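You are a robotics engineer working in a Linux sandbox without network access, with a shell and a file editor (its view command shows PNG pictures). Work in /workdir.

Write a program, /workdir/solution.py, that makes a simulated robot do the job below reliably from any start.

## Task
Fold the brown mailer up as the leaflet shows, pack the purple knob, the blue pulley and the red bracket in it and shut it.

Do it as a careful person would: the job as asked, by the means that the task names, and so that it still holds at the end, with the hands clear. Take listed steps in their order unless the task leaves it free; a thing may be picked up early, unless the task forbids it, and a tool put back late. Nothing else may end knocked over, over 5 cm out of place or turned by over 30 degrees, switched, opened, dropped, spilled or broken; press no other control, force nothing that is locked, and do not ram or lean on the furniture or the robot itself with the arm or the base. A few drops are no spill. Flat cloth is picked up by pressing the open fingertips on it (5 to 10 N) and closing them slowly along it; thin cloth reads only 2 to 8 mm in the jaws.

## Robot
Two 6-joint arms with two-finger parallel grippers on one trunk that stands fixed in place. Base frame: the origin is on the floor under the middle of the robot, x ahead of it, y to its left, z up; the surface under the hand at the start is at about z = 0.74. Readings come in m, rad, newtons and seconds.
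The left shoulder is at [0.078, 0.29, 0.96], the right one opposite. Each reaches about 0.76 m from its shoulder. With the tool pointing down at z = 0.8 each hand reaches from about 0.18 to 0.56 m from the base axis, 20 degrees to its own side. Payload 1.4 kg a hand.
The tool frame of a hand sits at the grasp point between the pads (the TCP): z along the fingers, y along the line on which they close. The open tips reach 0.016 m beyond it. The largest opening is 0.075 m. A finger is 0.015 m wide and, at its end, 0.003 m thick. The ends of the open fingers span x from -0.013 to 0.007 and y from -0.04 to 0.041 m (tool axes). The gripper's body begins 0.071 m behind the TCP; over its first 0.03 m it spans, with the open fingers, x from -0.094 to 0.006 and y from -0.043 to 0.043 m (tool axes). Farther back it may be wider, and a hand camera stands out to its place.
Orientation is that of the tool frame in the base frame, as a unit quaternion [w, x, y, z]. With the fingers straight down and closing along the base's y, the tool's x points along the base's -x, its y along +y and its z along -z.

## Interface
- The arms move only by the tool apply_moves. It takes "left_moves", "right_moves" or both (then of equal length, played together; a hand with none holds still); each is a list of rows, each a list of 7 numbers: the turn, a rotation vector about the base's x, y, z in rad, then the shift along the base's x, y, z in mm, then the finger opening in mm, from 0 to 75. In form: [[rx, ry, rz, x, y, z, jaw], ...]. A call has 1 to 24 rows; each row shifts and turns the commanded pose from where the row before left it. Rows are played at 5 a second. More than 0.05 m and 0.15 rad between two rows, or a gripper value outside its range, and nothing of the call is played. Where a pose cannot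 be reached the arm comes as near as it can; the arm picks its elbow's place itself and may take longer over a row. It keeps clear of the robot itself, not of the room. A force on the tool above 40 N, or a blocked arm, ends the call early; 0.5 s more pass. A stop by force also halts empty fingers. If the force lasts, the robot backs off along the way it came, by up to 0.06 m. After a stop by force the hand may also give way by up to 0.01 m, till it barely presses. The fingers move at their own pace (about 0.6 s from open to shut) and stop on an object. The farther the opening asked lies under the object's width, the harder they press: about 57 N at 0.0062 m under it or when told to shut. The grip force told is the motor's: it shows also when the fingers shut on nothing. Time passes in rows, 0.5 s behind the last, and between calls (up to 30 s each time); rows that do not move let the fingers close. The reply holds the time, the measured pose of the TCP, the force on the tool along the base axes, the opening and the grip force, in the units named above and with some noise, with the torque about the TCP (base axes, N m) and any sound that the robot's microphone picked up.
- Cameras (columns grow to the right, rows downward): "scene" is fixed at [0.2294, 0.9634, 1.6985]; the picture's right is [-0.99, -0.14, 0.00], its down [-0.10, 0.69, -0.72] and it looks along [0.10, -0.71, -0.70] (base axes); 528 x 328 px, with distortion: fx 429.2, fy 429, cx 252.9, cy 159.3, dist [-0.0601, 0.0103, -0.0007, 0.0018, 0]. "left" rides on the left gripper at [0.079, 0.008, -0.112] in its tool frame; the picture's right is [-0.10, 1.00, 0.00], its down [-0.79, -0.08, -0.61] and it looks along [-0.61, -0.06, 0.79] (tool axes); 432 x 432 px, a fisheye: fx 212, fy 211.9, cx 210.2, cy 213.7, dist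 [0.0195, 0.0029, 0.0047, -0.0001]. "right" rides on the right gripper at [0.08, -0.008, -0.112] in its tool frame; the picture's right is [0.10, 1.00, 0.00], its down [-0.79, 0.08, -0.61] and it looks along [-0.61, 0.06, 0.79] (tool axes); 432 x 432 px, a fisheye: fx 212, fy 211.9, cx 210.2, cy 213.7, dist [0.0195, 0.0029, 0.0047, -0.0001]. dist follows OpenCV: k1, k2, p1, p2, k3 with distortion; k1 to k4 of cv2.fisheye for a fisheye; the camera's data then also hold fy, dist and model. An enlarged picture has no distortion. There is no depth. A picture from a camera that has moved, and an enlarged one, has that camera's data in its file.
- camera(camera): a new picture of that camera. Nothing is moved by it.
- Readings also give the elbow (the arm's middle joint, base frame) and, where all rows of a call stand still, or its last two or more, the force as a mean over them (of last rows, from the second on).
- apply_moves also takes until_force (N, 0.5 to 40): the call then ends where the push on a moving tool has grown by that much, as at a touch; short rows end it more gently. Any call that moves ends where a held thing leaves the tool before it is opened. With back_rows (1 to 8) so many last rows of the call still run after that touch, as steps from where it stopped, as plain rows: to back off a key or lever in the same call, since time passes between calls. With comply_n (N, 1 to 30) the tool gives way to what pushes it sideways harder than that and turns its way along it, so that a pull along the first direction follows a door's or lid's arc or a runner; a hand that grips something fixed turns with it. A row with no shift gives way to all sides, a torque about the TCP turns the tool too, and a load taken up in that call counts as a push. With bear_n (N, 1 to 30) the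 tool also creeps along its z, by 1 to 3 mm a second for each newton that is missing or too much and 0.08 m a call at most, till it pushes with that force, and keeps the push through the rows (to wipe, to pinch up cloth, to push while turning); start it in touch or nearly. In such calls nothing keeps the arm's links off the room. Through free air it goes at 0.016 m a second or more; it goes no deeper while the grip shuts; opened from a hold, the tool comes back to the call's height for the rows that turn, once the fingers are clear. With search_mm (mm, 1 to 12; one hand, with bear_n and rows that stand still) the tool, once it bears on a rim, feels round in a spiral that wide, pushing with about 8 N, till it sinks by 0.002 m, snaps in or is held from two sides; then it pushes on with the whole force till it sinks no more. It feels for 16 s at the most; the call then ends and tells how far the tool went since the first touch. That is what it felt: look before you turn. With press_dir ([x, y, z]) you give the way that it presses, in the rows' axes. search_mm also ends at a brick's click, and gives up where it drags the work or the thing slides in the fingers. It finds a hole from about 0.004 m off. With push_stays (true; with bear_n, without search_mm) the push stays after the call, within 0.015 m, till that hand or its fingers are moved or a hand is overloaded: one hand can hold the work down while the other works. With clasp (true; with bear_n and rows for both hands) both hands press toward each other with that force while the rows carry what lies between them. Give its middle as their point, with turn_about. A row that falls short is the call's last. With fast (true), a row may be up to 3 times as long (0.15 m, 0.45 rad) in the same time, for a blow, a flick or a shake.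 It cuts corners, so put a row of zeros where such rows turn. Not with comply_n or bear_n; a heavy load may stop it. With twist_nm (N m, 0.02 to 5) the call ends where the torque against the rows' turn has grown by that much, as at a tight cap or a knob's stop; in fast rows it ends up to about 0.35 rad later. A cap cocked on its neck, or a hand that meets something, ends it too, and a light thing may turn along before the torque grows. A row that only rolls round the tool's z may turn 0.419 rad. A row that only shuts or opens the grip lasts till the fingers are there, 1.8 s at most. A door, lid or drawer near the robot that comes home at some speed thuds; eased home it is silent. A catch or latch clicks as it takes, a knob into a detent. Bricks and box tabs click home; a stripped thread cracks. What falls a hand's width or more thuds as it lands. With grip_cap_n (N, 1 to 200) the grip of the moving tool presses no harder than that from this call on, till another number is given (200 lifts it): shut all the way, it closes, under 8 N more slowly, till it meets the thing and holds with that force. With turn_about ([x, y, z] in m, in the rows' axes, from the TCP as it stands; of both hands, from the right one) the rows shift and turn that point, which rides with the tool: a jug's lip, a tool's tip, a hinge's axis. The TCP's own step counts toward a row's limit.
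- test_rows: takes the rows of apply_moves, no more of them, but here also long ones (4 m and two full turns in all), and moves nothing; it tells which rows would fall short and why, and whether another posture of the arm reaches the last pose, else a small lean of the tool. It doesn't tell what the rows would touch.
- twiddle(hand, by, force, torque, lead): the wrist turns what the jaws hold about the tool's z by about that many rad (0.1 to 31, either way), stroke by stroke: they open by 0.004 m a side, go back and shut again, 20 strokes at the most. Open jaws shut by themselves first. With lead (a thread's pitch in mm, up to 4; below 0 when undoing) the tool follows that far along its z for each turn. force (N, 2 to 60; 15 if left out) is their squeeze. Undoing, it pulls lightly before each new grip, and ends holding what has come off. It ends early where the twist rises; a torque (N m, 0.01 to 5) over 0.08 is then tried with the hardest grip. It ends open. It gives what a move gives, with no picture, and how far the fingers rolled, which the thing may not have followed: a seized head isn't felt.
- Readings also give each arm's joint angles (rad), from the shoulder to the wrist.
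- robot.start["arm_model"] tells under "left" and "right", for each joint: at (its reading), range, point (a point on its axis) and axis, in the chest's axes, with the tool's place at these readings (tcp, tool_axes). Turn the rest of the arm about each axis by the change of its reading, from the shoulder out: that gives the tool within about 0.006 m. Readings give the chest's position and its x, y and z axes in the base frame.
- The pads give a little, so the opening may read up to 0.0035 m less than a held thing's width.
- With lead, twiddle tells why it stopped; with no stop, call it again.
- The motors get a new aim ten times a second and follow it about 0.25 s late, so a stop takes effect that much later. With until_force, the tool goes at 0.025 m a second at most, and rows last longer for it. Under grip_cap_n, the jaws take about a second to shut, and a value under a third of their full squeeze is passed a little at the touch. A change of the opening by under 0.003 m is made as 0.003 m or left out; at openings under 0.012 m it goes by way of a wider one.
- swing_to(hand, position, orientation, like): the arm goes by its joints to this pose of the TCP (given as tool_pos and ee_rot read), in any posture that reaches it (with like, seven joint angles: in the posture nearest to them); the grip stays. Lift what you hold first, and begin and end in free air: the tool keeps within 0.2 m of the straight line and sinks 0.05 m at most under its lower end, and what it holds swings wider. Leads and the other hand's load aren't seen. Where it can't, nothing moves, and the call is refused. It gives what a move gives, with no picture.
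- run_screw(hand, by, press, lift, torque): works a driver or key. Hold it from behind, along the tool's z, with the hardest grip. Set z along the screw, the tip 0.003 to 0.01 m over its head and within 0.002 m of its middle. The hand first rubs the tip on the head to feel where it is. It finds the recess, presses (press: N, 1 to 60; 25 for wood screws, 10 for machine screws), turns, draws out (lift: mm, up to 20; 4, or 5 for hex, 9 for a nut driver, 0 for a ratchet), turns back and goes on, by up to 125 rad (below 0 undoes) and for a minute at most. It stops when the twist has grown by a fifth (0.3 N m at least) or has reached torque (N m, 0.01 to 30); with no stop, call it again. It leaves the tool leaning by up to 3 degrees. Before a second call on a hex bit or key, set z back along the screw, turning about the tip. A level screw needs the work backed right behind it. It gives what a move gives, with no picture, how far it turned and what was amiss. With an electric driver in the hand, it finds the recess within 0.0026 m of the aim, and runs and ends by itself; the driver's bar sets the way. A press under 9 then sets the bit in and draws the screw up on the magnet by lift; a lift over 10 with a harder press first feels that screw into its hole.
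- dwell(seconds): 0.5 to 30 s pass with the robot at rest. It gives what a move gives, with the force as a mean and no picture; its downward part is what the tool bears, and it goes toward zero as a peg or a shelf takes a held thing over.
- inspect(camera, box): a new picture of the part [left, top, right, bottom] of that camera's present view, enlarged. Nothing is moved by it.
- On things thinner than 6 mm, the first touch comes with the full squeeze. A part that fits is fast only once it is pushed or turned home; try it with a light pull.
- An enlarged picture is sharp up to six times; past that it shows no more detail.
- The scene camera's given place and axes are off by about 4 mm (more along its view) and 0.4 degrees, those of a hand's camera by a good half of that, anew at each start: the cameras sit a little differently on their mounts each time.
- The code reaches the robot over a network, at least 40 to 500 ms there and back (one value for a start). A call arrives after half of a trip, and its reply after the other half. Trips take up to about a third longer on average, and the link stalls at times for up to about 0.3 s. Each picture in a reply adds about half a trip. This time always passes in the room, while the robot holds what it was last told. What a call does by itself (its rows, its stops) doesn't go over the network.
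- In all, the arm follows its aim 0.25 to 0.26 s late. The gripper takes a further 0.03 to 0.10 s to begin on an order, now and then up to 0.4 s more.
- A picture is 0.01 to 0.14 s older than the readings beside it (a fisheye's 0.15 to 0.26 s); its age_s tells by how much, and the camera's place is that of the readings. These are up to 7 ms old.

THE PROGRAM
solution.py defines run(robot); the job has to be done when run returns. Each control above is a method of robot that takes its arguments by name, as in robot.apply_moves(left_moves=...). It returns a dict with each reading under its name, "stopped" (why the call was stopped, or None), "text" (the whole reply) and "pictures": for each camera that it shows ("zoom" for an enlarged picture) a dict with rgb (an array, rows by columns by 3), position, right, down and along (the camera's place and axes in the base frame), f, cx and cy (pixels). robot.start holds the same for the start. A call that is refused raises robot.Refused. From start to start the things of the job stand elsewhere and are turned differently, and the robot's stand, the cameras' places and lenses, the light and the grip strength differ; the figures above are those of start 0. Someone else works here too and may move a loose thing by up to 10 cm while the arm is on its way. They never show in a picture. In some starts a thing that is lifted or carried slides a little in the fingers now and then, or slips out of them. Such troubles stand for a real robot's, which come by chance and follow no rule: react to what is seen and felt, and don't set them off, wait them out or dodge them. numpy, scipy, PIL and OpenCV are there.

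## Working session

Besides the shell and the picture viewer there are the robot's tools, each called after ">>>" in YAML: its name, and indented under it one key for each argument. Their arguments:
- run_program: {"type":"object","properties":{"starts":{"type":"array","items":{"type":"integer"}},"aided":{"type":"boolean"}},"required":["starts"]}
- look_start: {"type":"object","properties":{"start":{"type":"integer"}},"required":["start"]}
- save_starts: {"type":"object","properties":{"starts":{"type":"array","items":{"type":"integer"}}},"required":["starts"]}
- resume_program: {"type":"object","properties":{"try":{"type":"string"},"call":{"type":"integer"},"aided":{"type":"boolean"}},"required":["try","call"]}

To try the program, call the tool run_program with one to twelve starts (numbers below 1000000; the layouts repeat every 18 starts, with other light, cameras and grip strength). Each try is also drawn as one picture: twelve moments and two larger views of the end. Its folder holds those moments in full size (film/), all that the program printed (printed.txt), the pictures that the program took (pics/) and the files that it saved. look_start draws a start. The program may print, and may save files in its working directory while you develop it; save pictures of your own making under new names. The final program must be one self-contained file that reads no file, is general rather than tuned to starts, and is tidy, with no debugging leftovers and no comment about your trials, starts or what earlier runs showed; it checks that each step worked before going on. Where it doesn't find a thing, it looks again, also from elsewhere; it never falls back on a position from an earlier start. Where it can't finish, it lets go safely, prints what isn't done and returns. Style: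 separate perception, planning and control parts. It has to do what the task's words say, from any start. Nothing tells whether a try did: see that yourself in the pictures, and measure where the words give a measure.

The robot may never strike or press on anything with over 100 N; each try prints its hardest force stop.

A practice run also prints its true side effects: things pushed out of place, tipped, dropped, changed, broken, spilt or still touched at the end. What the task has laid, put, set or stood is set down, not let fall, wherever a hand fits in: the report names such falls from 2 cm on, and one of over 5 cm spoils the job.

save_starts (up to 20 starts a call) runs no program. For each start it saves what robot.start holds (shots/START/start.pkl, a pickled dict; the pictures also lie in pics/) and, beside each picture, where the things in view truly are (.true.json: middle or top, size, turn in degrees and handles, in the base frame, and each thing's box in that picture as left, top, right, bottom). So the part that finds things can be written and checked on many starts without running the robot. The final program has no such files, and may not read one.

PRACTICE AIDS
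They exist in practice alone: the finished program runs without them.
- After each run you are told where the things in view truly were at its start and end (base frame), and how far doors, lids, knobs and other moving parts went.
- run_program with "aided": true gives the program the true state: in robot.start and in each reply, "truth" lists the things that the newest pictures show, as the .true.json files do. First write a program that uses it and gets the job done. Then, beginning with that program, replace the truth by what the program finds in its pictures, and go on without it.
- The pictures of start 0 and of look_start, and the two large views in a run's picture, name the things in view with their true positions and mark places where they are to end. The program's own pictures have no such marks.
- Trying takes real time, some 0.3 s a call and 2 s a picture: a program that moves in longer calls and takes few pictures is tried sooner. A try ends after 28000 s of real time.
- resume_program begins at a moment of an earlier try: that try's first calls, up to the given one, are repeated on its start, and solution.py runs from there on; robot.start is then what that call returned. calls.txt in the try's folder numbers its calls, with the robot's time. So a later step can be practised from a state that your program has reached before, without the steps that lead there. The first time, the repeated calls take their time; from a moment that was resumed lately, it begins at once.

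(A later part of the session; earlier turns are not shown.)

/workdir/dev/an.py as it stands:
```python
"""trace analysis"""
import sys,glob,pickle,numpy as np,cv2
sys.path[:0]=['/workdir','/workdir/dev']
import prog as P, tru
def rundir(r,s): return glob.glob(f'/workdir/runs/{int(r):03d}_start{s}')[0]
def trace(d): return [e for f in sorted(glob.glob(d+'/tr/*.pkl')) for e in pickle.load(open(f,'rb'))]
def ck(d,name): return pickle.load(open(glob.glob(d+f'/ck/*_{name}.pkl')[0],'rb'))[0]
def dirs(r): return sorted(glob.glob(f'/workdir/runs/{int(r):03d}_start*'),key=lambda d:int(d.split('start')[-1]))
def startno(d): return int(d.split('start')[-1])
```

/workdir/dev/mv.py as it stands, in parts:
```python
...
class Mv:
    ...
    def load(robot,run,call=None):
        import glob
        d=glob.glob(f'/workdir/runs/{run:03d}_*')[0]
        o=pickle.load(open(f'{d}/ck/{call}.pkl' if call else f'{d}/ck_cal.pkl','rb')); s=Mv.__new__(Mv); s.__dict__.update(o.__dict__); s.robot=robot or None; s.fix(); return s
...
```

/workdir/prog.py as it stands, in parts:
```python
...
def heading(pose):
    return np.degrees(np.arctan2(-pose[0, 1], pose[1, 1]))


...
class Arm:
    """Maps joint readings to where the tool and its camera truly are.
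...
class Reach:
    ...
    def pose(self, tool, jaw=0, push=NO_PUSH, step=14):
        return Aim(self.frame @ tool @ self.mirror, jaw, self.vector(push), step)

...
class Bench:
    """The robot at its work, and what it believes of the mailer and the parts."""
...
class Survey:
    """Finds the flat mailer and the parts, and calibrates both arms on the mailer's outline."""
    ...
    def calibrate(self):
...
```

```bash
cd /workdir
cat src/6_bench.py; cat dev/pt.py
```

```text
# ======================================================================================
# The bench: looking and moving with a belief of where things are
# ======================================================================================

LOOKOUT = viewing((-110, 260, 260), (20, 0, 80))
PAST_WING = viewing((-120, 50, 300), (30, 75, 90))
ONE_CARD = (1.3, 4.0)
DOUBLE_WALL = (6.5, 10.5)
A_PART = (12, 49)


class Bench:
    """The robot at its work, and what it believes of the mailer and the parts."""

    def __init__(self, robot):
        self.driver = Driver(robot)
        self.hands = self.driver.hands
        self.box = Box(on_table(325, 50))
        self.parts = {}
        self.mat = TableMap()
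        self.unsure, self.settled, self.farthest = set(), set(), {}

    def other(self, hand):
        return self.hands[hand.side > 0]

    def reach(self, hand):
        return Reach(hand, self.box.pose)

    def move(self, aims, wait=0, pose=None, grip=FULL_GRIP, **folds):
        """Moves the hands; the mailer is expected to take this pose and these folds."""
        self.unsure.update(folds)
        self.driver.move(aims, wait, grip)
        self.expect(pose, **folds)

    def expect(self, pose=None, **folds):
        self.box = Box(self.box.pose if pose is None else pose, {**self.box.folds, **folds})
        self.unsure.update(folds)
        self.farthest.update({crease: max(angle, self.farthest.get(crease, 0)) for crease, angle in folds.items()})

    def settle(self, **folds):
        """These creases are locked and need no more looking at."""
        self.expect(**folds)
        self.settled.update(folds)

    def confirm_hold(self, hand, thing, widths):
        if not widths[0] < hand.width < widths[1]:
            raise Setback(f"the {hand.name} hand missed the {thing}: it closed to {hand.width:.1f} mm")
        hand.hold = Hold(thing, hand.width, hand.tool()[2, 3] if thing in self.parts else None)

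    def release(self, hand, jaw=30, distance=60):
        hand.hold = None
        opened = hand.aim.eased().but(jaw=jaw)
        self.move({hand: [hand.aim.eased(), opened, opened, opened.backed_off(distance)]})

    def withdraw(self):
        """Lowers what the hands hold to the table, lets go and draws both hands back."""
        def drop(hand):
            if hand.hold is None:
                return 0
            if hand.hold.height:
                return hand.aim.pose[2, 3] - hand.hold.height
            return min(transform(self.box.pose, (u, 0, 0))[2] for u in (-BACK_U, BACK_U)) - TABLE

        lowered = {hand: Aim(shift(z=-max(0, drop(hand))) @ hand.aim.pose, hand.aim.jaw, step=10) for hand in self.hands}
        opened = {hand: aim.but(jaw=np.clip(hand.width + 12, 30, 75)) for hand, aim in lowered.items()}
        holders = [hand for hand in self.hands if hand.hold]
        for hand in holders:
            hand.hold = None
        for group in ([hand for hand in self.hands if hand not in holders], holders):
            if group:
                self.move({hand: [lowered[hand], opened[hand], opened[hand], opened[hand].backed_off(70)] for hand in group})

    def come_forward(self, hand):
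        """A hand that is behind the raised lid goes round its wing."""
        reach = Reach(hand, laid_flat(self.box.pose))
        u, v, z = reach.local(hand.aim.pose)[:3, 3]
        if u > 30 and self.box["back"] > 25:
            aside = reach.beside(hand.aim, (0, max(0, 270 - v), max(0, 150 - z)))
            self.move({hand: [aside, reach.beside(beside_box(hand, self.box.pose, aside.jaw), (0, 25, 45))]})

    def take_stock(self):
        """With no hand on it, the card may have sprung back by over a third, and slid."""
        loose = [crease for crease in self.farthest if crease not in self.settled]
        self.expect(**{crease: min(self.box[crease], 90) for crease in loose})
        sprung = self.box.folded(**{crease: min(self.box[crease], max(0.62 * (self.farthest[crease] - 11), 0)) for crease in loose})
        for hand in self.hands:
            self.come_forward(hand)
        self.look_out(self.hands, others=[sprung, sprung.placed(sprung.pose @ shift(x=22))])

    def look(self, hands, spread=ON_TABLE, others=()):
        """Takes pictures from where these hands are and fits the mailer to them, from the belief and from other guesses."""
        pictures = [self.driver.picture(hand) for hand in hands]
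        guesses = [box.placed(laid_flat(box.pose)) if spread == ON_TABLE else box for box in (self.box, *others)]
        held = {"front" for hand in self.hands if hand.hold and hand.hold.thing == "front wall"}
        creases = [crease for crease in PANELS if crease in self.box.folds and crease not in self.settled | held]
        sighting = max((refit_box(pictures, guess, spread, creases, [crease for crease in creases if crease in self.unsure])
                        for guess in guesses), key=merit_of)
        if not convincing(sighting):
            raise Setback("the mailer is not to be made out")
        self.box, self.unsure = sighting.box, set()
        if spread == ON_TABLE:
            self.box = self.box.placed(laid_flat(self.box.pose))

    def look_out(self, hands, view=LOOKOUT, others=()):
        """Looks at the mailer from above its sides."""
        self.move({hand: [Reach(hand, within_reach(self.box.pose)).pose(view, hand.aim.jaw, step=40)] for hand in hands}, wait=1)
        for hand in hands:
            if hand.astray or np.linalg.norm(hand.tip_error()) > 8:
                self.driver.restate(hand)
        self.look(hands, others=others)


class Survey:
    """Finds the flat mailer and the parts, and calibrates both arms on the mailer's outline."""

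    # The TCP's place over the mailer and the tool's attitude.
    VIEWS = (((20, 120, 120), (-10, 0, 25)), ((10, 135, 110), (-90, -10, 0)), ((30, 135, 130), (-60, -8, 44)),
             ((20, 110, 130), (-30, 8, 0)), ((50, 130, 135), (0, -25, 6)), ((20, 170, 160), (80, 0, 45)))
    FIRST_REACHES = (28, 24, 20, 16, 11, 7, 5, 3, 3)

    def __init__(self, bench):
        self.bench = bench
        self.pictures = []

    def calibrate(self):
        bench, driver = self.bench, self.bench.driver
        self.find_blank()
        x, y = bench.box.pose[:2, 3]
        centre = on_table(max(330, x + 30), np.clip(y, -60, 100))
        for hand in bench.hands:
            hand.arm.sightings.clear()
        self.pictures, misses = [], {}
        bench.move({hand: [Reach(hand, centre).pose(make_pose(TOOL_DOWN, (0, 170, 210)), 75, step=40)] for hand in bench.hands})
        for place, angles in self.VIEWS:
            bench.move({hand: [Reach(hand, centre).pose(make_pose(attitude(*angles), place), 75, step=40)] for hand in bench.hands},
                       wait=2)
            for hand in bench.hands:
                picture = driver.picture(hand)
                seen = self.sight_blank(picture, (60, 60, 16))
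                if seen:
                    picture.pose = bench.box.pose @ inverse(seen.pose) @ picture.pose
                    misses[hand] = hand.learn(picture.pose)
                    self.pictures.append(picture)
        for hand in bench.hands:
            if len(misses.get(hand, [])) > 4 and misses[hand].max() > 6:
                misses[hand] = hand.arm.forget_worst()
            if len(misses.get(hand, [])) < 4 or misses[hand].max() > 6:
                raise Setback("the pictures of the flat mailer disagree")
        for picture in self.pictures:
            bench.mat.mark_bare_mat(picture)
        for polygon in OUTLINE.polygons(bench.box):
            bench.mat.mark_hull(polygon, grow=1)

    def sight_blank(self, picture, spans):
        """The flat mailer where a hand's picture shows it, or None."""
        for searched in (False, True):
            guess = search_box([picture], self.bench.box, spans, (30, 30, 16)) if searched else self.bench.box
            sighting = fit_box([picture], guess, UNCALIBRATED, reaches=self.FIRST_REACHES)
            if sighting.hits >= 75 and sighting.agreement >= 0.72:
                return sighting.box
        return None

    def find_blank(self):
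        """The scene camera places the mailer best, where a hand's camera bears it out."""
        bench, spans = self.bench, (150, 300, 48)
        bench.box = Box(on_table(325, 50))
        scene = bench.driver.scene_picture()
        from_scene = fit_box([scene], search_box([scene], bench.box, spans, (30, 30, 16)), reaches=(12, 8, 5, 3, 3))
        from_hand = next(filter(None, (self.sight_blank(bench.driver.picture(hand), spans) for hand in bench.hands)), None)
        if convincing(from_scene) and (not from_hand or np.linalg.norm((from_hand.pose - from_scene.box.pose)[:3, 3]) < 70):
            bench.box = Box(laid_flat(from_scene.box.pose))
        elif from_hand:
            bench.box = Box(laid_flat(from_hand.pose))
        else:
            raise Setback("the flat mailer is not in sight")

    def find_parts(self):
        for part in PARTS:
            pose, overlap = find_part(self.pictures, part)
            self.bench.parts[part.name] = pose if overlap > 0.55 else self.search_part(part)
            self.bench.mat.mark_hull(transform(self.bench.parts[part.name], part.hull), grow=2)

    def search_part(self, part):
        """Looks over the table from one place after another."""
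        bench = self.bench
        for hand in bench.hands:
            bench.come_forward(hand)
        for x, y, yaw in ((330, 230, 0), (330, 330, 40), (300, 200, -50), (260, 330, 70)):
            bench.move({hand: [Reach(hand, on_table(0, 0)).pose(make_pose(attitude(yaw), (x, y, 250)), 75, step=40)]
                        for hand in bench.hands})
            pose, overlap = find_part([bench.driver.picture(hand) for hand in bench.hands], part)
            if overlap > 0.55:
                return pose
        raise Setback(f"the {part.name} is not in sight")


"""print a trace: pt.py RUN START [from_call] [to_call] [creases,comma]"""
import sys,numpy as np
sys.path.insert(0,'/workdir/dev')
import an,tru; P=an.P
SHORT={'front':'F','back':'B','lid':'L','tuck':'T','wing':'w','wing_r':'wR','outer':'o','outer_r':'oR','top':'t','top_r':'tR','inner':'i','inner_r':'iR','front_ear':'fe','front_ear_r':'feR','back_ear':'be','back_ear_r':'beR'}
def truths(d,tr=None):
    """yield (entry, merged truth, true box)"""
    merged={}
    for e in (tr or an.trace(d)):
        tb=None
        if e.get('truth'):
            fresh={t['name']:t for t in e['truth']}; merged={**merged,**fresh}
            if e['kind']!='raw' and 'brown mailer' in merged:
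                try: tb=tru.true_box(P,merged,fresh)
                except Exception as x: tb=None
        yield e,merged,tb
def show(d,a=0,b=9999,only=None):
    last={}
    for e,m,tb in truths(d):
        if not a<=e['call']<=b: continue
        if e['kind']=='note': print('   #',e['call'],e['text'][:230]); continue
        if e['kind']=='raw': continue
        bel=P.Box(*e['box']); s=f"{e['call']} {e['t']:.0f}s {'LOOK ' if e['kind']=='look' else ''}{e['tag']}"
        if tb is not None:
            s+=f" T({tb.pose[0,3]:.0f},{tb.pose[1,3]:.0f},{P.heading(tb.pose):.0f}) d[{tru.fmt(tru.diff(P,tb,bel))}]"
            for k in SHORT:
                v=tb[k]
                if (only and SHORT[k] in only) or abs(v-last.get(k,0))>2.5 or (e['kind']=='look' and abs(v-bel[k])>5):
                    s+=f" {SHORT[k]}{v:.0f}"+(f"/{bel[k]:.0f}" if abs(v-bel[k])>3 else ''); last[k]=v
        if e['kind']=='look' and e['fit']: s+=f" fit {e['fit'][0]} {e['fit'][1]:.2f}"
        if e['kind']=='move':
            for n,h in e['hands'].items():
                if n in e['moved'] or h['hold']:
                    er=P.transform(h['tool'],[0,0,16])-P.transform(h['aim'],[0,0,16]); rot=np.degrees(np.linalg.norm(P.turn_between(h['tool'],h['aim'])))
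                    s+=f" |{n[0].upper()} e{tru.fmt(bel.pose[:3,:3].T@er)} r{rot:.0f} w{h['width']:.1f}"
        print(s)
if __name__=='__main__':
    A=sys.argv; show(an.rundir(A[1],A[2]),int(A[3]) if len(A)>3 else 0,int(A[4]) if len(A)>4 else 9999,A[5].split(',') if len(A)>5 else None)
```

```bash
cd /workdir && cat src/3_perception.py
```

```text
# ======================================================================================
# Perception
# ======================================================================================

CARD_COLOUR = np.array([1.22, 1.0, 0.73])
PLAINLY_MORE = 8


def ramp(values, zero, one):
    return np.clip((values - zero) / (one - zero), 0, 1)


def given_pose(data):
    """A camera's pose as the picture's data state it."""
    axes = np.stack([data["right"], data["down"], data["along"]], 1)
    return make_pose(nearest_rotation(axes), 1000 * np.array(data["position"]))


def balanced(rgb):
    """Takes the camera's colour cast out, by the card that is in view; glare stays as it is."""
    hue, saturation, value = cv2.split(cv2.cvtColor(rgb, cv2.COLOR_RGB2HSV))
    card = rgb[(np.abs(hue - 33) < 10) & (saturation > 0.2) & (value > 90) & (value < 245)]
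    if len(card) < 1500:
        return rgb
    gains = np.clip(CARD_COLOUR / np.median(card / card[:, 1:2], 0), 0.88, 1.13)
    return np.float32(rgb * (1 + (gains - 1) * ramp(value, 252, 235)[..., None]))


class Picture:
    """One camera picture with its lens, its pose and what its colours show."""

    def __init__(self, data, pose=None):
        self.pose = given_pose(data) if pose is None else pose
        self.focal = np.array([data["f"], data["fy"]])
        self.centre = np.array([data["cx"], data["cy"]])
        self.distortion = np.array(data["dist"], float)
        self.fisheye = data["model"] == "fisheye"
        self.rgb = balanced(cv2.GaussianBlur(data["rgb"].astype(np.float32), (0, 0), 0.7))
        hue, self.saturation, self.value = cv2.split(cv2.cvtColor(self.rgb, cv2.COLOR_RGB2HSV))
        self.hue = hue / 2
        glaring_card = self.coloured(10, 33, 0.13) * ramp(self.value, 240, 252)
        self.card = np.maximum(self.coloured(7, 26, 0.24) * ramp(self.value, 28, 40), glaring_card)
        self.mat = self.coloured(38, 92, 0.14) * ramp(self.value, 18, 28)
        pale = ramp(self.saturation, 0.22, 0.17) * ramp(self.value, 115, 135) * (1 - glaring_card)
        self.background = np.maximum(self.mat, pale)
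        self.evidence = cv2.resize(self.card - self.background, None, fx=0.25, fy=0.25, interpolation=cv2.INTER_AREA)

    def coloured(self, low, high, saturation):
        away = np.abs((self.hue - (low + high) / 2 + 90) % 180 - 90) - (high - low) / 2
        return ramp(away, 2, -2) * ramp(self.saturation, saturation - 0.03, saturation + 0.03)

    def _pixels(self, seen):
        k = self.distortion
        if self.fisheye:
            radius = np.maximum(np.hypot(seen[..., 0], seen[..., 1]), 1e-9)
            angle = np.arctan2(radius, seen[..., 2])
            square = np.minimum(angle, 1.5) ** 2
            bent = angle * (1 + square * (k[0] + square * (k[1] + square * (k[2] + square * k[3]))))
            return seen[..., :2] * (bent / radius)[..., None] * self.focal + self.centre
        x, y = np.moveaxis(seen[..., :2] / np.maximum(seen[..., 2:], 1e-6), -1, 0)
        square = x * x + y * y
        gain = 1 + square * (k[0] + square * (k[1] + square * k[4]))
        bent = [x * gain + 2 * k[2] * x * y + k[3] * (square + 2 * x * x),
                y * gain + 2 * k[3] * x * y + k[2] * (square + 2 * y * y)]
        return np.stack(bent, -1) * self.focal + self.centre

    def project(self, points):
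        return self._pixels(transform(inverse(self.pose), points))

    def on_plane(self, pixel, height):
        """The point at this height that a pixel shows, or None if the pixel looks above it."""
        plain = guess = (np.asarray(pixel, float) - self.centre) / self.focal
        for _ in range(6):
            angle = max(np.linalg.norm(guess), 1e-9)
            ray = np.r_[guess * np.sin(angle) / angle, np.cos(angle)] if self.fisheye else np.r_[guess, 1]
            guess = guess + plain - (self._pixels(ray) - self.centre) / self.focal
        ray = self.pose[:3, :3] @ ray
        return self.pose[:3, 3] + ray * (height - self.pose[2, 3]) / ray[2] if ray[2] < -0.1 else None

    @staticmethod
    def sample(image, pixels):
        return cv2.remap(image, pixels.astype(np.float32), None, cv2.INTER_LINEAR, borderMode=cv2.BORDER_CONSTANT)

    def cover(self, loops, scale=1.0):
        """The mask of the pixels that these polygons cover."""
        mask = np.zeros([int(round(size * scale)) for size in self.hue.shape], np.uint8)
        pixels = np.clip((self.project(np.concatenate(loops)) + 0.5) * scale - 0.5, -2000, 2000)
        for polygon in np.split(np.int32(pixels * 8), np.cumsum([len(loop) for loop in loops])[:-1]):
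            cv2.fillPoly(mask, [polygon], 1, shift=3)
        return mask

    def blobs(self, part):
        """The convex hulls of the patches that have a part's colour."""
        mask = np.uint8(self.coloured(*part.hues, 0.3) * ramp(self.value, 28, 40) > 0.5)
        mask = cv2.erode(mask, cv2.getStructuringElement(cv2.MORPH_CROSS, (3, 3)))
        contours, _ = cv2.findContours(mask, cv2.RETR_EXTERNAL, cv2.CHAIN_APPROX_SIMPLE)
        hulls = [cv2.convexHull(contour).reshape(-1, 2).astype(np.float32) for contour in contours]
        return [hull for hull in hulls if cv2.contourArea(hull) > 15]


class Outline:
    """Points along the edges of the mailer's panels, for matching it with pictures."""

    def __init__(self, spacing=7, loop_spacing=30):
        points, normals, owners, self.loops = [], [], [], {}
        for index, (name, panel) in enumerate(PANELS.items()):
            loop = []
            for start, end in zip(panel.outline, np.roll(panel.outline, -1, 0)):
                length, along = np.linalg.norm(end - start), unit(end - start)
                loop += list(np.linspace(start, end, int(length / loop_spacing) + 2)[:-1])
                count = int(round((length - 3) / spacing)) if length > 8 else 0
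                for distance in 1.5 + (length - 3) * (np.arange(count) + 0.5) / max(count, 1):
                    points.append([*(start + along * distance), CARD / 2])
                    normals.append([along[1], -along[0], 0])
                    owners.append(index)
            self.loops[name] = np.c_[loop, np.full(len(loop), CARD / 2)]
        self.points, self.normals, self.owners = np.array(points), np.array(normals), np.array(owners)

    def polygons(self, box):
        return [transform(box.panel(name), loop) for name, loop in self.loops.items()]

    def edges(self, box):
        """The points, their outward directions and their panels' normals in the base frame."""
        frames = np.array([box.panel(name) for name in PANELS])[self.owners]
        turned = [np.einsum("nij,nj->ni", frames[:, :3, :3], local) for local in (self.points, self.normals)]
        return turned[0] + frames[:, :3, 3], turned[1], frames[:, :3, 2]


OUTLINE = Outline()

# Spreads of a box's pose: shifts along, then turns about the base's x, y and z.
ON_TABLE = (12, 12, 1, 0.6, 0.6, 5)
SLIGHTLY_RAISED = (15, 15, 5, 3, 4, 6)
IN_THE_AIR = (20, 20, 15, 8, 8, 8)
UNCALIBRATED = (80, 80, 60, 10, 10, 15)

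Sighting = namedtuple("Sighting", "box hits agreement")


def match_edges(picture, box, reach):
    """Looks across the box's silhouette for the border between card and background.

    Returns the points' indices, their places, the pixels found, the directions of search and
    for how many other points the picture plainly shows no border.
    """
    points, outward, faces = OUTLINE.edges(box)
    pixels = picture.project(points)
    along = unit(picture.project(points + np.cross(faces, outward)) - pixels)
    across = np.stack([along[:, 1], -along[:, 0]], 1)
    across *= np.sign(np.sum(across * (picture.project(points + outward) - pixels), 1))[:, None]
    outer_face = np.sign(np.sum(across * (picture.project(points + faces) - pixels), 1))
    points = points + faces * outer_face[:, None] * CARD / 2
    pixels = picture.project(points)

    def strip(image, offsets, chosen=slice(None)):
        return picture.sample(image, pixels[chosen, None] + across[chosen, None] * offsets[None, :, None])

    in_view = np.all((pixels > 4) & (pixels < np.array(picture.hue.shape[::-1]) - 5), 1)
    rim = np.flatnonzero(in_view & ~strip(picture.cover(OUTLINE.polygons(box)), np.array([2.5, 4.5, 7])).any(1))
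    if not len(rim):
        return rim, points[rim], pixels[rim], across[rim], 0
    margin = 16
    offsets = np.arange(-2 * reach - margin, 2 * reach + margin + 1) / 2
    card, background, rgb = (strip(image, offsets, rim) for image in (picture.card, picture.background, picture.rgb))

    def window(profile, first, last):
        return np.stack([profile[:, margin + k:profile.shape[1] - margin + k] for k in range(first, last + 1)])

    contrast = np.linalg.norm(window(rgb, 2, 2)[0] - window(rgb, -2, -2)[0], axis=-1)
    inside = (window(card, -16, -3).max(0) > 0.6) & (window(background, -9, -4).mean(0) < 0.35)
    outside = window(background, 4, 9).mean(0) > 0.55
    offsets = offsets[margin:-margin]
    merit = contrast * inside * outside * np.exp(-0.5 * (offsets / reach) ** 2)
    best, rows = np.clip(merit.argmax(1), 1, len(offsets) - 2), np.arange(len(rim))
    before, peak, after = (contrast[rows, best + k] for k in (-1, 0, 1))
    offset = offsets[best] + 0.5 * np.clip(0.5 * (before - after) / np.minimum(before - 2 * peak + after, -1e-6), -1, 1)
    hit = merit[rows, best] > 6
    plain = np.maximum(card.mean(1), background.mean(1)) > 0.85
    chosen = rim[hit]
    return chosen, points[chosen], pixels[chosen] + across[chosen] * offset[hit, None], across[chosen], np.sum(plain & ~hit)


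def fit_box(pictures, guess, pose_spread=ON_TABLE, fold_spreads=None, reaches=(24, 16, 11, 7, 5, 3, 3)):
    """Fits the box's pose and the named creases to its silhouettes, starting from a guess."""
    fold_spreads = fold_spreads or {}
    spreads = np.r_[pose_spread, list(fold_spreads.values())]
    moves = {crease: np.array([crease in lineage(name) for name in PANELS]) for crease in fold_spreads}
    change, box, hits, misses = np.zeros(len(spreads)), guess, 0, 0
    for reach in reaches:
        rows, errors, misses = [np.zeros((0, len(spreads)))], [np.zeros(0)], 0
        for picture in pictures:
            chosen, points, found, across, missed = match_edges(picture, box, reach)
            pixels = picture.project(points)
            slope = np.stack([np.sum(across * (picture.project(points + step) - pixels), 1) for step in np.eye(3)], 1)
            columns = [slope, np.radians(np.cross(points - box.pose[:3, 3], slope))]
            for crease, moved in moves.items():
                frame, panel = box.panel(crease), PANELS[crease]
                swing = np.cross(frame[:3, :3] @ panel.axis, points - transform(frame, panel.hinge))
                columns.append(np.radians(np.sum(swing * slope, 1) * moved[OUTLINE.owners[chosen]])[:, None])
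            rows.append(np.hstack(columns))
            errors.append(np.sum(across * (found - pixels), 1))
            misses += missed
        rows, errors, step = np.vstack(rows), np.concatenate(errors), np.zeros(len(spreads))
        noise = 1.5 + 0.5 * reach
        for round_ in range(4):
            weights = 1 / (1 + ((errors - rows @ step) / ((0.25 if round_ else 1) * reach)) ** 2) / noise ** 2
            step = np.linalg.solve(rows.T @ (rows * weights[:, None]) + np.diag(spreads ** -2.0),
                                   rows.T @ (weights * errors) - change / spreads ** 2)
        change = change + step
        pose = make_pose(rotation(np.radians(step[3:6])) @ box.pose[:3, :3], box.pose[:3, 3] + step[:3])
        box = Box(pose, {**box.folds, **{crease: box[crease] + angle for crease, angle in zip(moves, step[6:])}})
        hits = np.sum(np.abs(errors - rows @ step) < 2)
        misses += len(errors) - hits
    return Sighting(box, int(hits), hits / max(hits + misses, 1))


def card_score(pictures, polygons):
    """How much more card than background these polygons cover, in blocks of 4 by 4 pixels."""
    return sum(float(np.sum(picture.evidence * picture.cover(polygons, 0.25))) for picture in pictures)


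def search_box(pictures, guess, spans, steps):
    """Tries a grid of shifts and turns on the table; returns the box that covers the most card."""
    polygons = OUTLINE.polygons(guess)
    grids = [np.arange(-(span // step), span // step + 1) * step for span, step in zip(spans, steps)]
    motions = [shift(x, y) @ turn_about(guess.pose[:3, 3], (0, 0, 1), yaw) for x, y, yaw in itertools.product(*grids)]
    best = max(motions, key=lambda motion: card_score(pictures, [transform(motion, loop) for loop in polygons]))
    return guess.placed(best @ guess.pose)


def convincing(sighting, hits=45):
    return sighting.hits >= hits and sighting.agreement >= 0.62


def merit_of(sighting):
    return sighting.hits * sighting.agreement


def scan_folds(pictures, box, creases):
    """Swings one crease after another through its range, and keeps the angles that plainly cover more card."""
    def score(option):
        return card_score(pictures, OUTLINE.polygons(option))

    for _ in range(3):
        before = box
        for crease in creases:
            best = max((box.folded(**{crease: angle}) for angle in range(-40 if "ear" in crease else 0, 151, 10)), key=score)
            if score(best) > score(box) + PLAINLY_MORE * len(pictures):
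                box = best
        if box is before:
            break
    return box


def refit_box(pictures, guess, pose_spread, creases, unsure):
    """Fits the box round a guess from several starts; on the table, the unsure creases may have any angle."""
    fold_spreads = {crease: 12 if crease in unsure else 5 for crease in creases}
    free = unsure if pose_spread == ON_TABLE else []

    def best(starts):
        return max((fit_box(pictures, start, pose_spread, fold_spreads) for start in starts), key=merit_of)

    steps = [sign * spread * axis for spread, axis in zip(pose_spread, np.eye(3)) if spread > 5 for sign in (1, -1)]
    starts = [guess] + [guess.placed(shift(*step) @ guess.pose) for step in steps]
    starts += [guess.folded(**{crease: guess[crease] + angle}) for crease in unsure for angle in (12, -12)]
    sighting = best(starts + [scan_folds(pictures, guess, free)])
    for _ in range(2):
        if not convincing(sighting):
            guess = scan_folds(pictures, search_box(pictures, guess, (120, 120, 30), (20, 20, 10)), free)
            sighting = best([sighting.box, guess])
    scanned = scan_folds(pictures, sighting.box, free)
    return sighting if scanned is sighting.box else best([scanned])


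def part_overlap(picture, blobs, part, pose):
    """How well a part at this pose matches a patch of its colour, from 0 to 1."""
    model = cv2.convexHull(picture.project(transform(pose, part.hull)).astype(np.float32)).reshape(-1, 2)
    area = cv2.contourArea(model)
    shared = [(cv2.intersectConvexConvex(model, blob)[0], cv2.contourArea(blob)) for blob in blobs]
    return max([common / (area + own - common) for common, own in shared if 0 < common <= area * 1.01], default=0.0)


def find_part(pictures, part, near=None, within=1e9):
    """The pose of a part that lies at table height and its best match in one picture; or None, 0."""
    views = [(picture, picture.blobs(part)) for picture in pictures]
    yaws = (0,) if part.grips is None else range(0, 360, 40)

    def overlaps(guess):
        return np.array([part_overlap(picture, blobs, part, on_table(*guess)) for picture, blobs in views])

    def cost(guess):
        return -np.sum(overlaps(guess) ** 2)

    places = [picture.on_plane(blob.mean(0), TABLE + PART_HEIGHT / 2) for picture, blobs in views for blob in blobs]
    places = [place[:2] for place in places if place is not None and 120 < place[0] < 720 and abs(place[1]) < 720]
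    places = [place for place in places if near is None or np.linalg.norm(place - near[:2]) < within]
    if not places:
        return None, 0.0
    place = min(places, key=lambda spot: cost((*spot, 0)))
    fits = []
    for yaw in yaws:
        first = np.r_[place, yaw]
        simplex = np.vstack([first, first + np.diag([6, 6, 15])])
        fits.append(minimize(cost, first, method="Nelder-Mead", options={"initial_simplex": simplex, "xatol": 0.3, "fatol": 1e-3}))
    best = min(fits, key=lambda fit: fit.fun).x
    return on_table(*best), overlaps(best).max()


class TableMap:
    """A marked area of the table."""

    CELL = 10.0
    ORIGIN = np.array([100.0, -800.0])
    CELLS = ORIGIN + CELL * np.stack(np.meshgrid(np.arange(75), np.arange(161), indexing="ij"), -1)

    def __init__(self):
        self.marked = np.zeros(self.CELLS.shape[:2], bool)

    def mark_bare_mat(self, picture):
        points = np.concatenate([self.CELLS, np.full((*self.marked.shape, 1), TABLE)], -1)
        steep = unit(picture.pose[:3, 3] - points)[..., 2] > 0.3
        self.marked |= steep & (picture.sample(picture.mat, picture.project(points)) > 0.7)

    def mark_hull(self, points, grow=0):
        cells = np.int32(np.round((np.asarray(points)[:, :2] - self.ORIGIN) / self.CELL))
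        mask = cv2.fillConvexPoly(np.zeros(self.marked.shape, np.uint8), cv2.convexHull(cells[:, ::-1].copy()), 1)
        self.marked |= cv2.dilate(mask, np.ones((2 * grow + 1, 2 * grow + 1), np.uint8)) > 0

    def depth(self, points):
        """How far each point lies inside the marked area; negative outside it."""
        area = cv2.morphologyEx(np.uint8(self.marked), cv2.MORPH_CLOSE, np.ones((3, 3), np.uint8))
        distance = cv2.distanceTransform(area, cv2.DIST_L2, 5) - cv2.distanceTransform(1 - area, cv2.DIST_L2, 5)
        index = np.round((np.asarray(points)[..., :2] - self.ORIGIN) / self.CELL).astype(int)
        index = np.clip(index, 0, np.array(area.shape) - 1)
        return self.CELL * (distance - np.sign(distance) / 2)[index[..., 0], index[..., 1]]
```

```bash
cd /workdir && cat src/4_control.py && sed -n '/^class Arm/,$p' src/2_models.py
```

```text
# ======================================================================================
# Control
# ======================================================================================

NO_PUSH = (0.0, 0.0, 0.0)
ROWS_PER_CALL = 24
FULL_GRIP = 200

# What a hand grips, the opening that it read and, for a part, the tool's height while it stands on the table.
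Hold = namedtuple("Hold", "thing width height")
# The joints at an aim, the way in which they last turned and how far beyond them they are sent.
Order = namedtuple("Order", "joints travel lead jaw")


def down(force):
    return np.array([0.0, 0.0, -force])


@dataclass(frozen=True)
class Aim:
    """A true pose of the tool, its opening, the force that its tip exerts and the mm per row on the way there."""
    pose: np.ndarray
    jaw: float = 0.0
    push: np.ndarray = field(default_factory=lambda: np.zeros(3))
    step: float = 30.0

    def but(self, **changes):
        return replace(self, **changes)

    def eased(self):
        return replace(self, push=np.zeros(3))

    def backed_off(self, distance, step=25):
        return Aim(self.pose @ shift(z=-distance), self.jaw, step=step)

    def rows_to(self, goal):
        needs = (np.linalg.norm(goal.pose[:3, 3] - self.pose[:3, 3]) / goal.step,
                 np.linalg.norm(turn_between(self.pose, goal.pose)) / 0.11,
                 np.linalg.norm(goal.push - self.push) / 6, abs(goal.jaw - self.jaw) / 25)
        return max(1, int(np.ceil(max(needs))))

    def towards(self, goal, share):
        return Aim(blend(self.pose, goal.pose, share), self.jaw + share * (goal.jaw - self.jaw),
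                   self.push + share * (goal.push - self.push), goal.step)


def read_pose(reply, name):
    w, *axis = reply[name + "_ee_rot"]
    turn = unit(axis) * 2 * np.arctan2(np.linalg.norm(axis), w)
    return make_pose(rotation(turn), 1000 * np.array(reply[name + "_tool_pos"]))


class Hand:
    """One arm's readings and aims. Its joints are springs with friction, so the order lies beyond the aim."""

    STIFFNESS = np.array([80, 80, 80, 10, 10, 10.0])
    FRICTION_LAG = np.radians([0.35, 0.8, 0.8, 0.6, 0.45, 0.45])
    LONGEST_LEAD = 115.0  # beyond this the robot takes the arm to be blocked

    def __init__(self, name, start):
        self.name = name
        self.side = 1 if name == "left" else -1
        self.kinematics = Kinematics(start["arm_model"][name], 1000 * np.array(start["chest position"]))
        self.arm = Arm(self.kinematics, inverse(read_pose(start, name)) @ given_pose(start["pictures"][name]))
        self.hold = None
        self.astray = False
        self.read(start)
        self.rest_here(self.width)

    def own(self, panel):
        """The name of this hand's panel of a pair."""
        return panel if self.side > 0 else panel + "_r"

    def own_folds(self, **angles):
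        return {self.own(crease): angle for crease, angle in angles.items()}

    def read(self, reply):
        self.read_pose = read_pose(reply, self.name)
        self.joints = self.kinematics.solve(self.read_pose, np.array(reply[self.name + "_joint angles"])[Kinematics.JOINTS])[0]
        self.width = 1000 * reply[self.name + "_grip_width"]

    def rest_here(self, jaw):
        self.commanded = self.read_pose
        self.aim = Aim(self.tool(), min(jaw, 75.0))
        self.order = Order(self.joints, np.zeros(6), np.zeros(6), self.aim.jaw)

    def tool(self):
        return self.arm.tool(self.joints)

    def tip_error(self):
        return transform(self.tool(), [0, 0, TIP]) - transform(self.aim.pose, [0, 0, TIP])

    def learn(self, camera_pose):
        misses = self.arm.learn(self.joints, camera_pose)
        self.aim = self.aim.but(pose=self.arm.tool(self.order.joints))
        return misses

    def orders(self, path):
        joints = settled = self.order.joints
        travel, orders = self.order.travel, []
        for aim in path:
            joints, miss, _ = self.arm.solve(aim.pose, joints)
            if miss > (3 if aim.step < 30 else 30):
                raise Setback(f"the {self.name} arm cannot reach its aim")
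            turning = np.abs(joints - settled) > np.radians(0.12)
            travel = np.where(turning, np.sign(joints - settled), 0.8 * travel)
            settled = np.where(turning, joints, settled)
            jacobian = self.kinematics.tip_jacobian(joints)
            spring = aim.push @ jacobian / 1000 / self.STIFFNESS
            spring *= min(1, self.LONGEST_LEAD / max(np.linalg.norm(jacobian @ spring), 1))
            orders.append(Order(joints, travel, self.FRICTION_LAG * travel + spring, aim.jaw))
        return orders

    def command(self, order):
        return self.kinematics.forward(np.clip(order.joints + order.lead, *self.kinematics.limits.T))

    def rows(self, orders, clipped=True):
        """The rows that give these orders, and the commanded pose at which they end."""
        rows, now = [], self.commanded
        for order in orders:
            pose = self.command(order)
            turn, step = turn_between(now, pose), pose[:3, 3] - now[:3, 3]
            share = 1 / max(1, np.linalg.norm(turn) / 0.148, np.linalg.norm(step) / 49.5) if clipped else 1
            now = make_pose(rotation(share * turn) @ now[:3, :3], now[:3, 3] + share * step)
            rows.append([float(number) for number in (*(share * turn), *(share * step), np.clip(order.jaw, 0, 75))])
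        return rows, now


class Driver:
    """Plays aims on the robot and takes its pictures."""

    def __init__(self, robot):
        self.robot = robot
        self.hands = (Hand("left", robot.start), Hand("right", robot.start))
        self.grip = FULL_GRIP
        self.clicks = 0

    def move(self, aims, wait=0, grip=FULL_GRIP):
        """Leads each hand through its list of aims; lists of equal length keep in step. Then waits some rows.

        A lighter grip holds only for the hands that have aims.
        """
        paths = self._paths(aims, wait)
        length, done, restarts = len(next(iter(paths.values()))), 0, 0
        orders = {hand: hand.orders(paths[hand]) if hand in paths else [hand.order] * length
                  for hand in (self.hands if grip == FULL_GRIP else paths)}
        while done < length:
            end = min(done + ROWS_PER_CALL, length)
            stop = self._play(orders, done, end, grip)["stopped"]
            row = re.search(r"row (\d+)", stop or "")
            reached = done + int(row.group(1)) if row else end
            for hand, sequence in orders.items():
                hand.order = sequence[reached - 1]
            for hand, path in paths.items():
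                hand.aim = path[reached - 1]
            if stop:
                self._after_stop(stop, restarts)
                restarts += 1
            done = reached - 1 if stop else end
            self._check_holds()

    def is_clear(self, hand, aims):
        """Whether the robot finds this way within its reach and clear of its own body."""
        try:
            orders = hand.orders(self._paths({hand: aims}, 0)[hand])
        except Setback:
            return False
        stride = -(-len(orders) // ROWS_PER_CALL)
        rows = hand.rows(orders[::-stride][::-1], clipped=False)[0]
        return "fall short" not in self.robot.test_rows(**{hand.name + "_moves": rows})["text"]

    def dwell(self, seconds):
        self._read(self.robot.dwell(seconds=seconds))
        self._check_holds()

    def restate(self, hand):
        """After a stop the robot's command is known only roughly; a swing to it, in free air, sets it exactly."""
        turn = rotation_vector(hand.commanded)
        angle = np.linalg.norm(turn)
        self._read(self.robot.swing_to(hand=hand.name, position=(hand.commanded[:3, 3] / 1000).tolist(),
                                       orientation=np.r_[np.cos(angle / 2), np.sin(angle / 2) * unit(turn)].tolist(),
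                                       like=np.insert(hand.joints, 2, 0).tolist()))
        hand.astray = False

    def picture(self, hand):
        """A picture from a hand's camera, at the camera's true pose."""
        return Picture(self.robot.camera(camera=hand.name)["pictures"][hand.name], hand.arm.camera(hand.joints))

    def scene_picture(self):
        return Picture(self.robot.camera(camera="scene")["pictures"]["scene"])

    @staticmethod
    def _paths(aims, wait):
        counts = {hand: [start.rows_to(goal) for start, goal in zip([hand.aim] + goals, goals)]
                  for hand, goals in aims.items()}
        if len({len(goals) for goals in aims.values()}) == 1:
            counts = dict.fromkeys(aims, np.max(list(counts.values()), 0))
        paths = {hand: [start.towards(goal, (row + 1) / count)
                        for start, goal, count in zip([hand.aim] + goals, goals, counts[hand]) for row in range(count)]
                 for hand, goals in aims.items()}
        length = max(map(len, paths.values())) + wait
        return {hand: path + path[-1:] * (length - len(path)) for hand, path in paths.items()}

    def _play(self, orders, start, end, grip):
        """Plays some of the orders. Where their leads would seem to meet the robot, the pushes are eased."""
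        for _ in range(5):
            plans = {hand: hand.rows(sequence[start:end]) for hand, sequence in orders.items()}
            moves = {hand.name + "_moves": rows for hand, (rows, _) in plans.items()}
            shortfall = re.search(r"fall short: rows? (\d+)", self.robot.test_rows(**moves)["text"])
            if not shortfall:
                break
            first = start + max(int(shortfall.group(1)) - 2, 0)
            for sequence in orders.values():
                sequence[first:] = [order._replace(lead=0.75 * order.lead) for order in sequence[first:]]
        else:
            raise Setback("an arm would meet the robot or the other arm")
        reply = self.robot.apply_moves(**moves, **({} if grip == self.grip else {"grip_cap_n": grip}))
        self.grip = grip
        for hand, (_, pose) in plans.items():
            hand.commanded = pose
        self._read(reply)
        return reply

    def _read(self, reply):
        for hand in self.hands:
            hand.read(reply)
        self.clicks += str(reply.get("heard", "")).count("click")

    def _after_stop(self, stop, restarts):
        """Card that springs away from closing jaws stops a call too; only then does the move go on."""
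        for hand in self.hands:
            hand.commanded, hand.astray = hand.read_pose, True
        if "left the tool" not in stop or restarts >= 4:
            for hand in self.hands:
                hand.rest_here(hand.aim.jaw)
            raise Setback(stop)

    def _check_holds(self):
        for hand in self.hands:
            if hand.hold and hand.width < hand.hold.width / 2:
                hand.hold = None
                raise Setback(f"the {hand.name} hand lost its hold")


class Arm:
    """Maps joint readings to where the tool and its camera truly are.

    The errors are joint offsets, a small motion of the shoulder and one of the camera on its
    mount; they are fitted to sightings of the camera's true pose. The wrist sags under gravity.
    """

    ERROR_SPREAD = np.array([0.3, 0.3, 0.4, 4, 4, 4, 20, 20, 20, 0.6, 0.6, 1.5, 2, 2, 4, 0.3, 0.3, 0.4])
    SAG_PER_NM = np.radians([0, 0.05, 0.05, 0.6, 1.4, 0])
    LINK_MASSES = np.array([1.4, 1.0, 0.45, 0.4, 0.75])
    LIMIT_MARGIN = np.radians([3, 3, 7, 3, 3, 3])
    OFFSET_DOUBT = np.radians([0, 0, 0, 2, 2, 2])

    def __init__(self, kinematics, given_mount):
        self.kinematics = kinematics
        self.given_mount = given_mount
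        self.sightings = []
        self._set_errors(np.zeros(18))

    def _set_errors(self, errors):
        shoulder = shift(*self.kinematics.points[0])
        self.errors = errors
        self.base = shoulder @ small_motion(errors[6:12]) @ inverse(shoulder)
        self.mount = self.given_mount @ small_motion(errors[12:])

    def _sag(self, joints):
        tool, points, axes = self.kinematics.chain(joints)
        centres = np.vstack([(points[1:4] + points[2:5]) / 2, points[4], transform(tool, [-40, 0, -110])])
        levers = centres[None] - points[:, None]
        torques = (levers[..., 0] * axes[:, None, 1] - levers[..., 1] * axes[:, None, 0]) * self.LINK_MASSES * 9.81e-3
        return self.SAG_PER_NM * np.triu(torques, -1).sum(1)

    def _offsets(self, joints):
        return np.radians(self.errors[:6]) + self._sag(joints)

    def tool(self, joints):
        return self.base @ self.kinematics.forward(joints + self._offsets(joints))

    def camera(self, joints):
        return self.tool(joints) @ self.mount

    def solve(self, goal, joints):
        """The readings at which the tool truly has this pose, and the miss in mm and degrees.

        A joint's range binds its reading and its true angle alike.
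        """
        for _ in range(2):
            offsets = self._offsets(joints)
            limits = self.kinematics.limits + np.c_[np.maximum(offsets, self.OFFSET_DOUBT) + self.LIMIT_MARGIN,
                                                    np.minimum(offsets, -self.OFFSET_DOUBT) - self.LIMIT_MARGIN]
            true_joints, miss, lean = self.kinematics.solve(inverse(self.base) @ goal, joints + offsets, limits)
            joints = true_joints - offsets
        return joints, miss, lean

    def learn(self, joints, camera_pose):
        """Adds a sighting and fits the errors anew; returns each sighting's remaining miss in mm."""
        self.sightings.append((joints + self._sag(joints), camera_pose))
        return self._fit()

    def forget_worst(self):
        del self.sightings[self._fit().argmax()]
        return self._fit()

    def _fit(self):
        def residuals(errors):
            self._set_errors(errors)
            misses = []
            for sagged, seen in self.sightings:
                tool, true = self.base @ self.kinematics.forward(sagged + np.radians(errors[:6])), seen @ inverse(self.mount)
                misses.append(np.r_[true[:3, 3] - tool[:3, 3], np.degrees(turn_between(tool, true)) / 0.2])
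            return np.r_[np.ravel(misses), errors / self.ERROR_SPREAD]

        best = least_squares(residuals, self.errors, x_scale=self.ERROR_SPREAD, loss="soft_l1", f_scale=2)
        self._set_errors(best.x)
        return np.linalg.norm(best.fun[:-18].reshape(-1, 6), axis=1)
```

View /workdir/runs/068_start38/film.png

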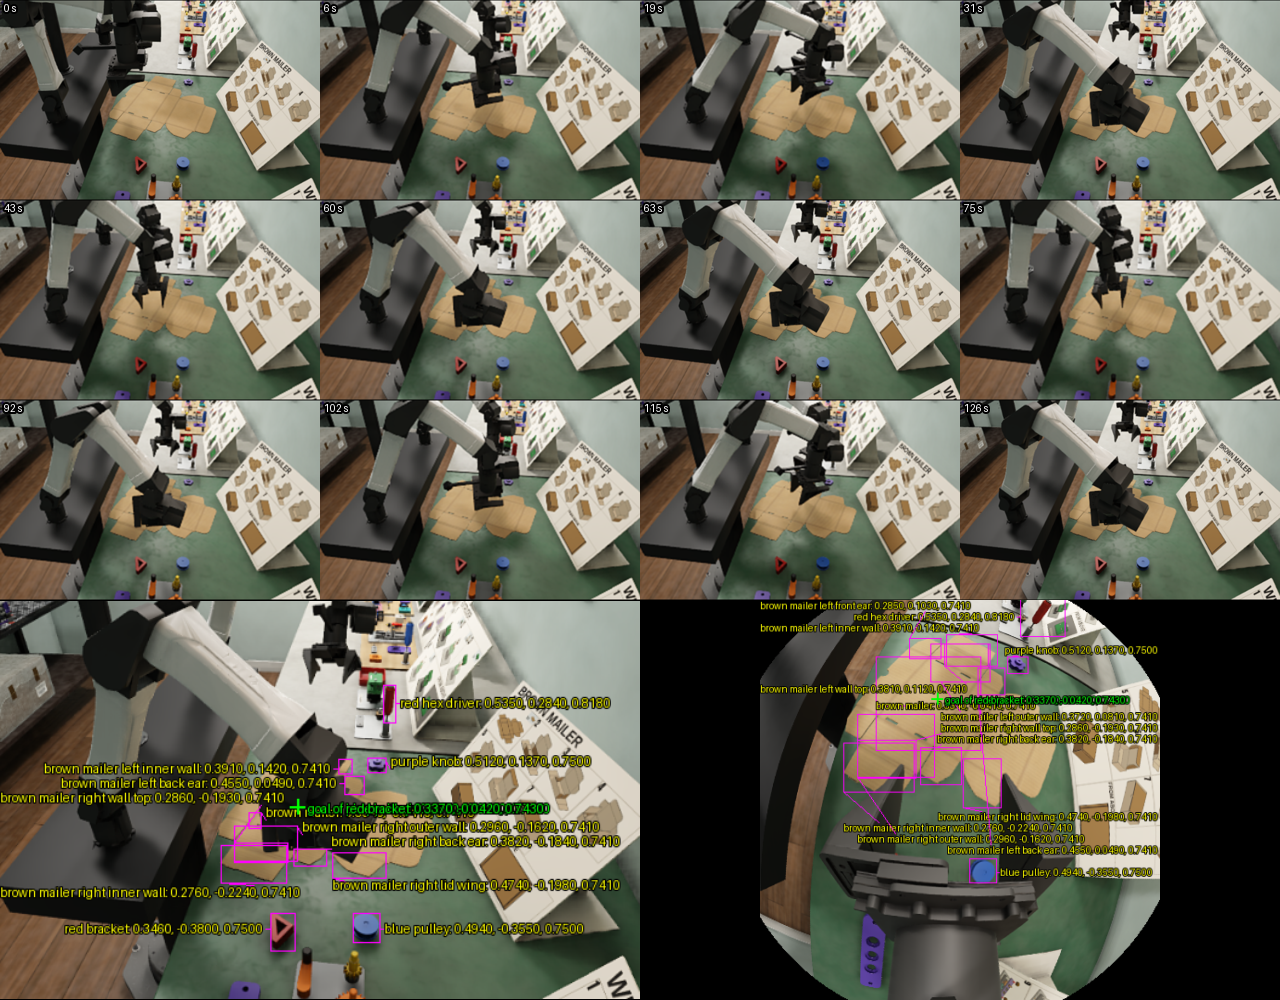

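```bash
cd /workdir && cat dev/rec.py | head -30; ls dev; cat > dev/sv.py <<'E'
"""replay the survey offline: sv.py RUN START"""
import sys,pickle,glob,numpy as np
sys.path[:0]=['/workdir','/workdir/dev']
import prog as P, an
np.set_printoptions(precision=1,suppress=True,linewidth=200)
class Replay:
    class Refused(Exception): pass
    def __init__(s,d,start): s.d=d; s.n=0; s.start=start
    def __getattr__(s,name):
        def call(**kw):
            s.n+=1; n0,kw0,r=pickle.load(open(f'{s.d}/rec/{s.n:04d}.pkl','rb')); assert n0==name,(s.n,n0,name); return r
        return call
def start_of(S): return pickle.load(open(f'/workdir/shots/{S}/start.pkl','rb'))
if __name__=='__main__':
    d=an.rundir(sys.argv[1],sys.argv[2]); rb=Replay(d,start_of(sys.argv[2]))
    f0=P.fit_box
    def fb(*a,**k):
        s=f0(*a,**k); print('  fit',rb.n,s.hits,round(s.agreement,2),s.box.pose[:3,3],round(P.heading(s.box.pose),1)); return s
    P.fit_box=fb
    l0=P.Arm._fit
    def l(self):
        m=l0(self); print('  misses',m,self.errors); return m
    P.Arm._fit=l
    b=P.Bench(rb)
    try: P.Survey(b).calibrate()
    except P.Setback as e: print(e)
E
```

```text
import sys,pickle,glob,numpy as np
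r,s,a,b=map(int,sys.argv[1:5]); d=glob.glob(f'/workdir/runs/{r:03d}_*start{s}')[0]
for n in range(a,b+1):
    name,kw,rep=pickle.load(open(f'{d}/rec/{n:04d}.pkl','rb'))
    if name in('test_rows','camera'): continue
    if isinstance(rep,str): print(n,name,'REFUSED',rep); continue
    o={k:v for k,v in kw.items() if not k.endswith('_moves')}
    print(n,name[:5],o if name!='swing_to' else '',' | '.join(f"{h[0]} jaw{kw[h+'_moves'][-1][6] if h+'_moves' in kw else -1:.1f} w{1000*rep[h+'_grip_width']:.1f} g{rep[h+'_grip_force']:.1f} F{np.round(rep[h+'_wrist_force']).astype(int)}" for h in('left','right')),rep.get('stopped') or '',rep.get('heard') or '')
__pycache__
an.py
armov.py
benches.pkl
body.py
brk.py
build.py
cal1.py
cal2.py
ctl.py
dry.py
dry2.py
dryall.py
ed.py
fast.py
forces.py
fr.py
fx.py
geo.py
gp.py
grip.py
har.py
jumps.py
lead.py
lk.py
mapv.py
mont.py
montage.py
mv.py
o_ear.py
o_lid.py
o_lid2.py
opt.py
ov.py
plan.py
plot.py
pnp.py
pt.py
q1.py
rec.py
rect0.py
relook.py
replay.py
rolls.py
st2.py
st3.py
st4.py
st5.py
st6.py
steps.py
topv.py
tri.py
tru.py
```

>>> save_starts:
  starts: [38]

```text
shots/38: start.pkl, pics/000_scene.true.json, pics/000_right.true.json, pics/000_left.true.json
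```

```bash
cd /workdir && python3 dev/sv.py 68 38 2>&1 | tail -40
```

```text
  fit 1 183 0.94 [328.6 -31.9 740.3] -17.3
  fit 2 9 0.09 [325.3  38.7 742. ] -0.1
  fit 2 10 0.12 [ 471.  -108.4  734.6] 31.4
  fit 3 36 0.25 [277.5   9.2 681.5] 10.3
  fit 3 169 0.98 [330.  -52.9 731.5] -20.5
  fit 8 24 0.65 [319.3 -41.3 744.7] -13.8
  fit 8 22 0.43 [377.7 -68.5 712.3] -28.1
  fit 9 147 0.97 [325.8 -46.2 735.9] -20.5
  misses [0.1] [ 0.  -0.  -0.  -2.9 -1.1 -2.8 -8.9  6.6  3.7  0.  -0.1  0.6  0.1 -0.  -0.2 -0.   0.  -0. ]
  fit 12 28 0.85 [327.6 -28.5 728. ] -15.7
  fit 12 28 0.67 [347.8 -50.2 712.5] -21.1
  fit 13 109 0.94 [333.9 -29.1 743.7] -17.0
  misses [0.9 0.9] [ -0.   -0.   -0.   -2.5  -1.5  -3.5 -11.3   7.5   3.9  -0.3  -0.2  -0.3   2.4   0.6   3.   -0.    0.2   0. ]
  fit 16 17 0.18 [358.2  12.9 760.7] -17.2
  fit 16 15 0.38 [348.9 -56.4 731.2] -23.8
  fit 17 161 0.94 [329.8 -32.6 738.9] -17.3
  misses [1. 1. 1.] [ -0.   -0.    0.   -2.3  -1.5  -3.5 -11.1   7.2   3.1  -0.3  -0.4  -0.2   2.4   0.6   3.4  -0.1   0.2   0. ]
  fit 20 21 0.52 [324.1 -32.4 743.4] -14.4
  fit 20 15 0.43 [419.6 -46.4 708.1] -30.4
  fit 21 128 0.95 [324.9 -31.2 740.3] -17.2
  misses [1.1 1.3 1.3 2. ] [-0.  -0.1  0.2 -2.2 -1.4 -3.2 -9.   6.5  1.1 -0.3 -0.7 -0.   2.3  1.4  2.9 -0.2  0.2 -0. ]
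  fit 24 16 1.0 [321.  -39.1 734.1] -15.6
  fit 24 16 0.84 [292.8 -85.3 724.7] -2.3
  fit 25 118 0.99 [329.1 -31.1 741.2] -17.4
  misses [1.  1.3 1.2 2.  0.8] [-0.  -0.1  0.3 -2.1 -1.5 -3.3 -8.7  6.7  0.3 -0.4 -0.8 -0.   2.2  1.4  2.8 -0.2  0.2 -0. ]
  fit 28 185 0.95 [332.3 -44.9 756.1] -14.8
  misses [0.1] [  0.   -0.   -0.   -3.6   2.5  -3.3 -21.1   0.9   1.9   0.1  -0.1  -0.    0.2  -0.   -0.3  -0.   -0.   -0. ]
  fit 29 166 0.98 [330.4 -33.3 740. ] -17.4
  misses [0.9 1.7 1.2 2.1 0.9 0.9] [-0.  -0.   0.3 -2.1 -1.4 -3.4 -8.9  7.4 -0.4 -0.1 -1.  -0.1  1.9  1.7  3.1 -0.2  0.2 -0. ]
the pictures of the flat mailer disagree
```

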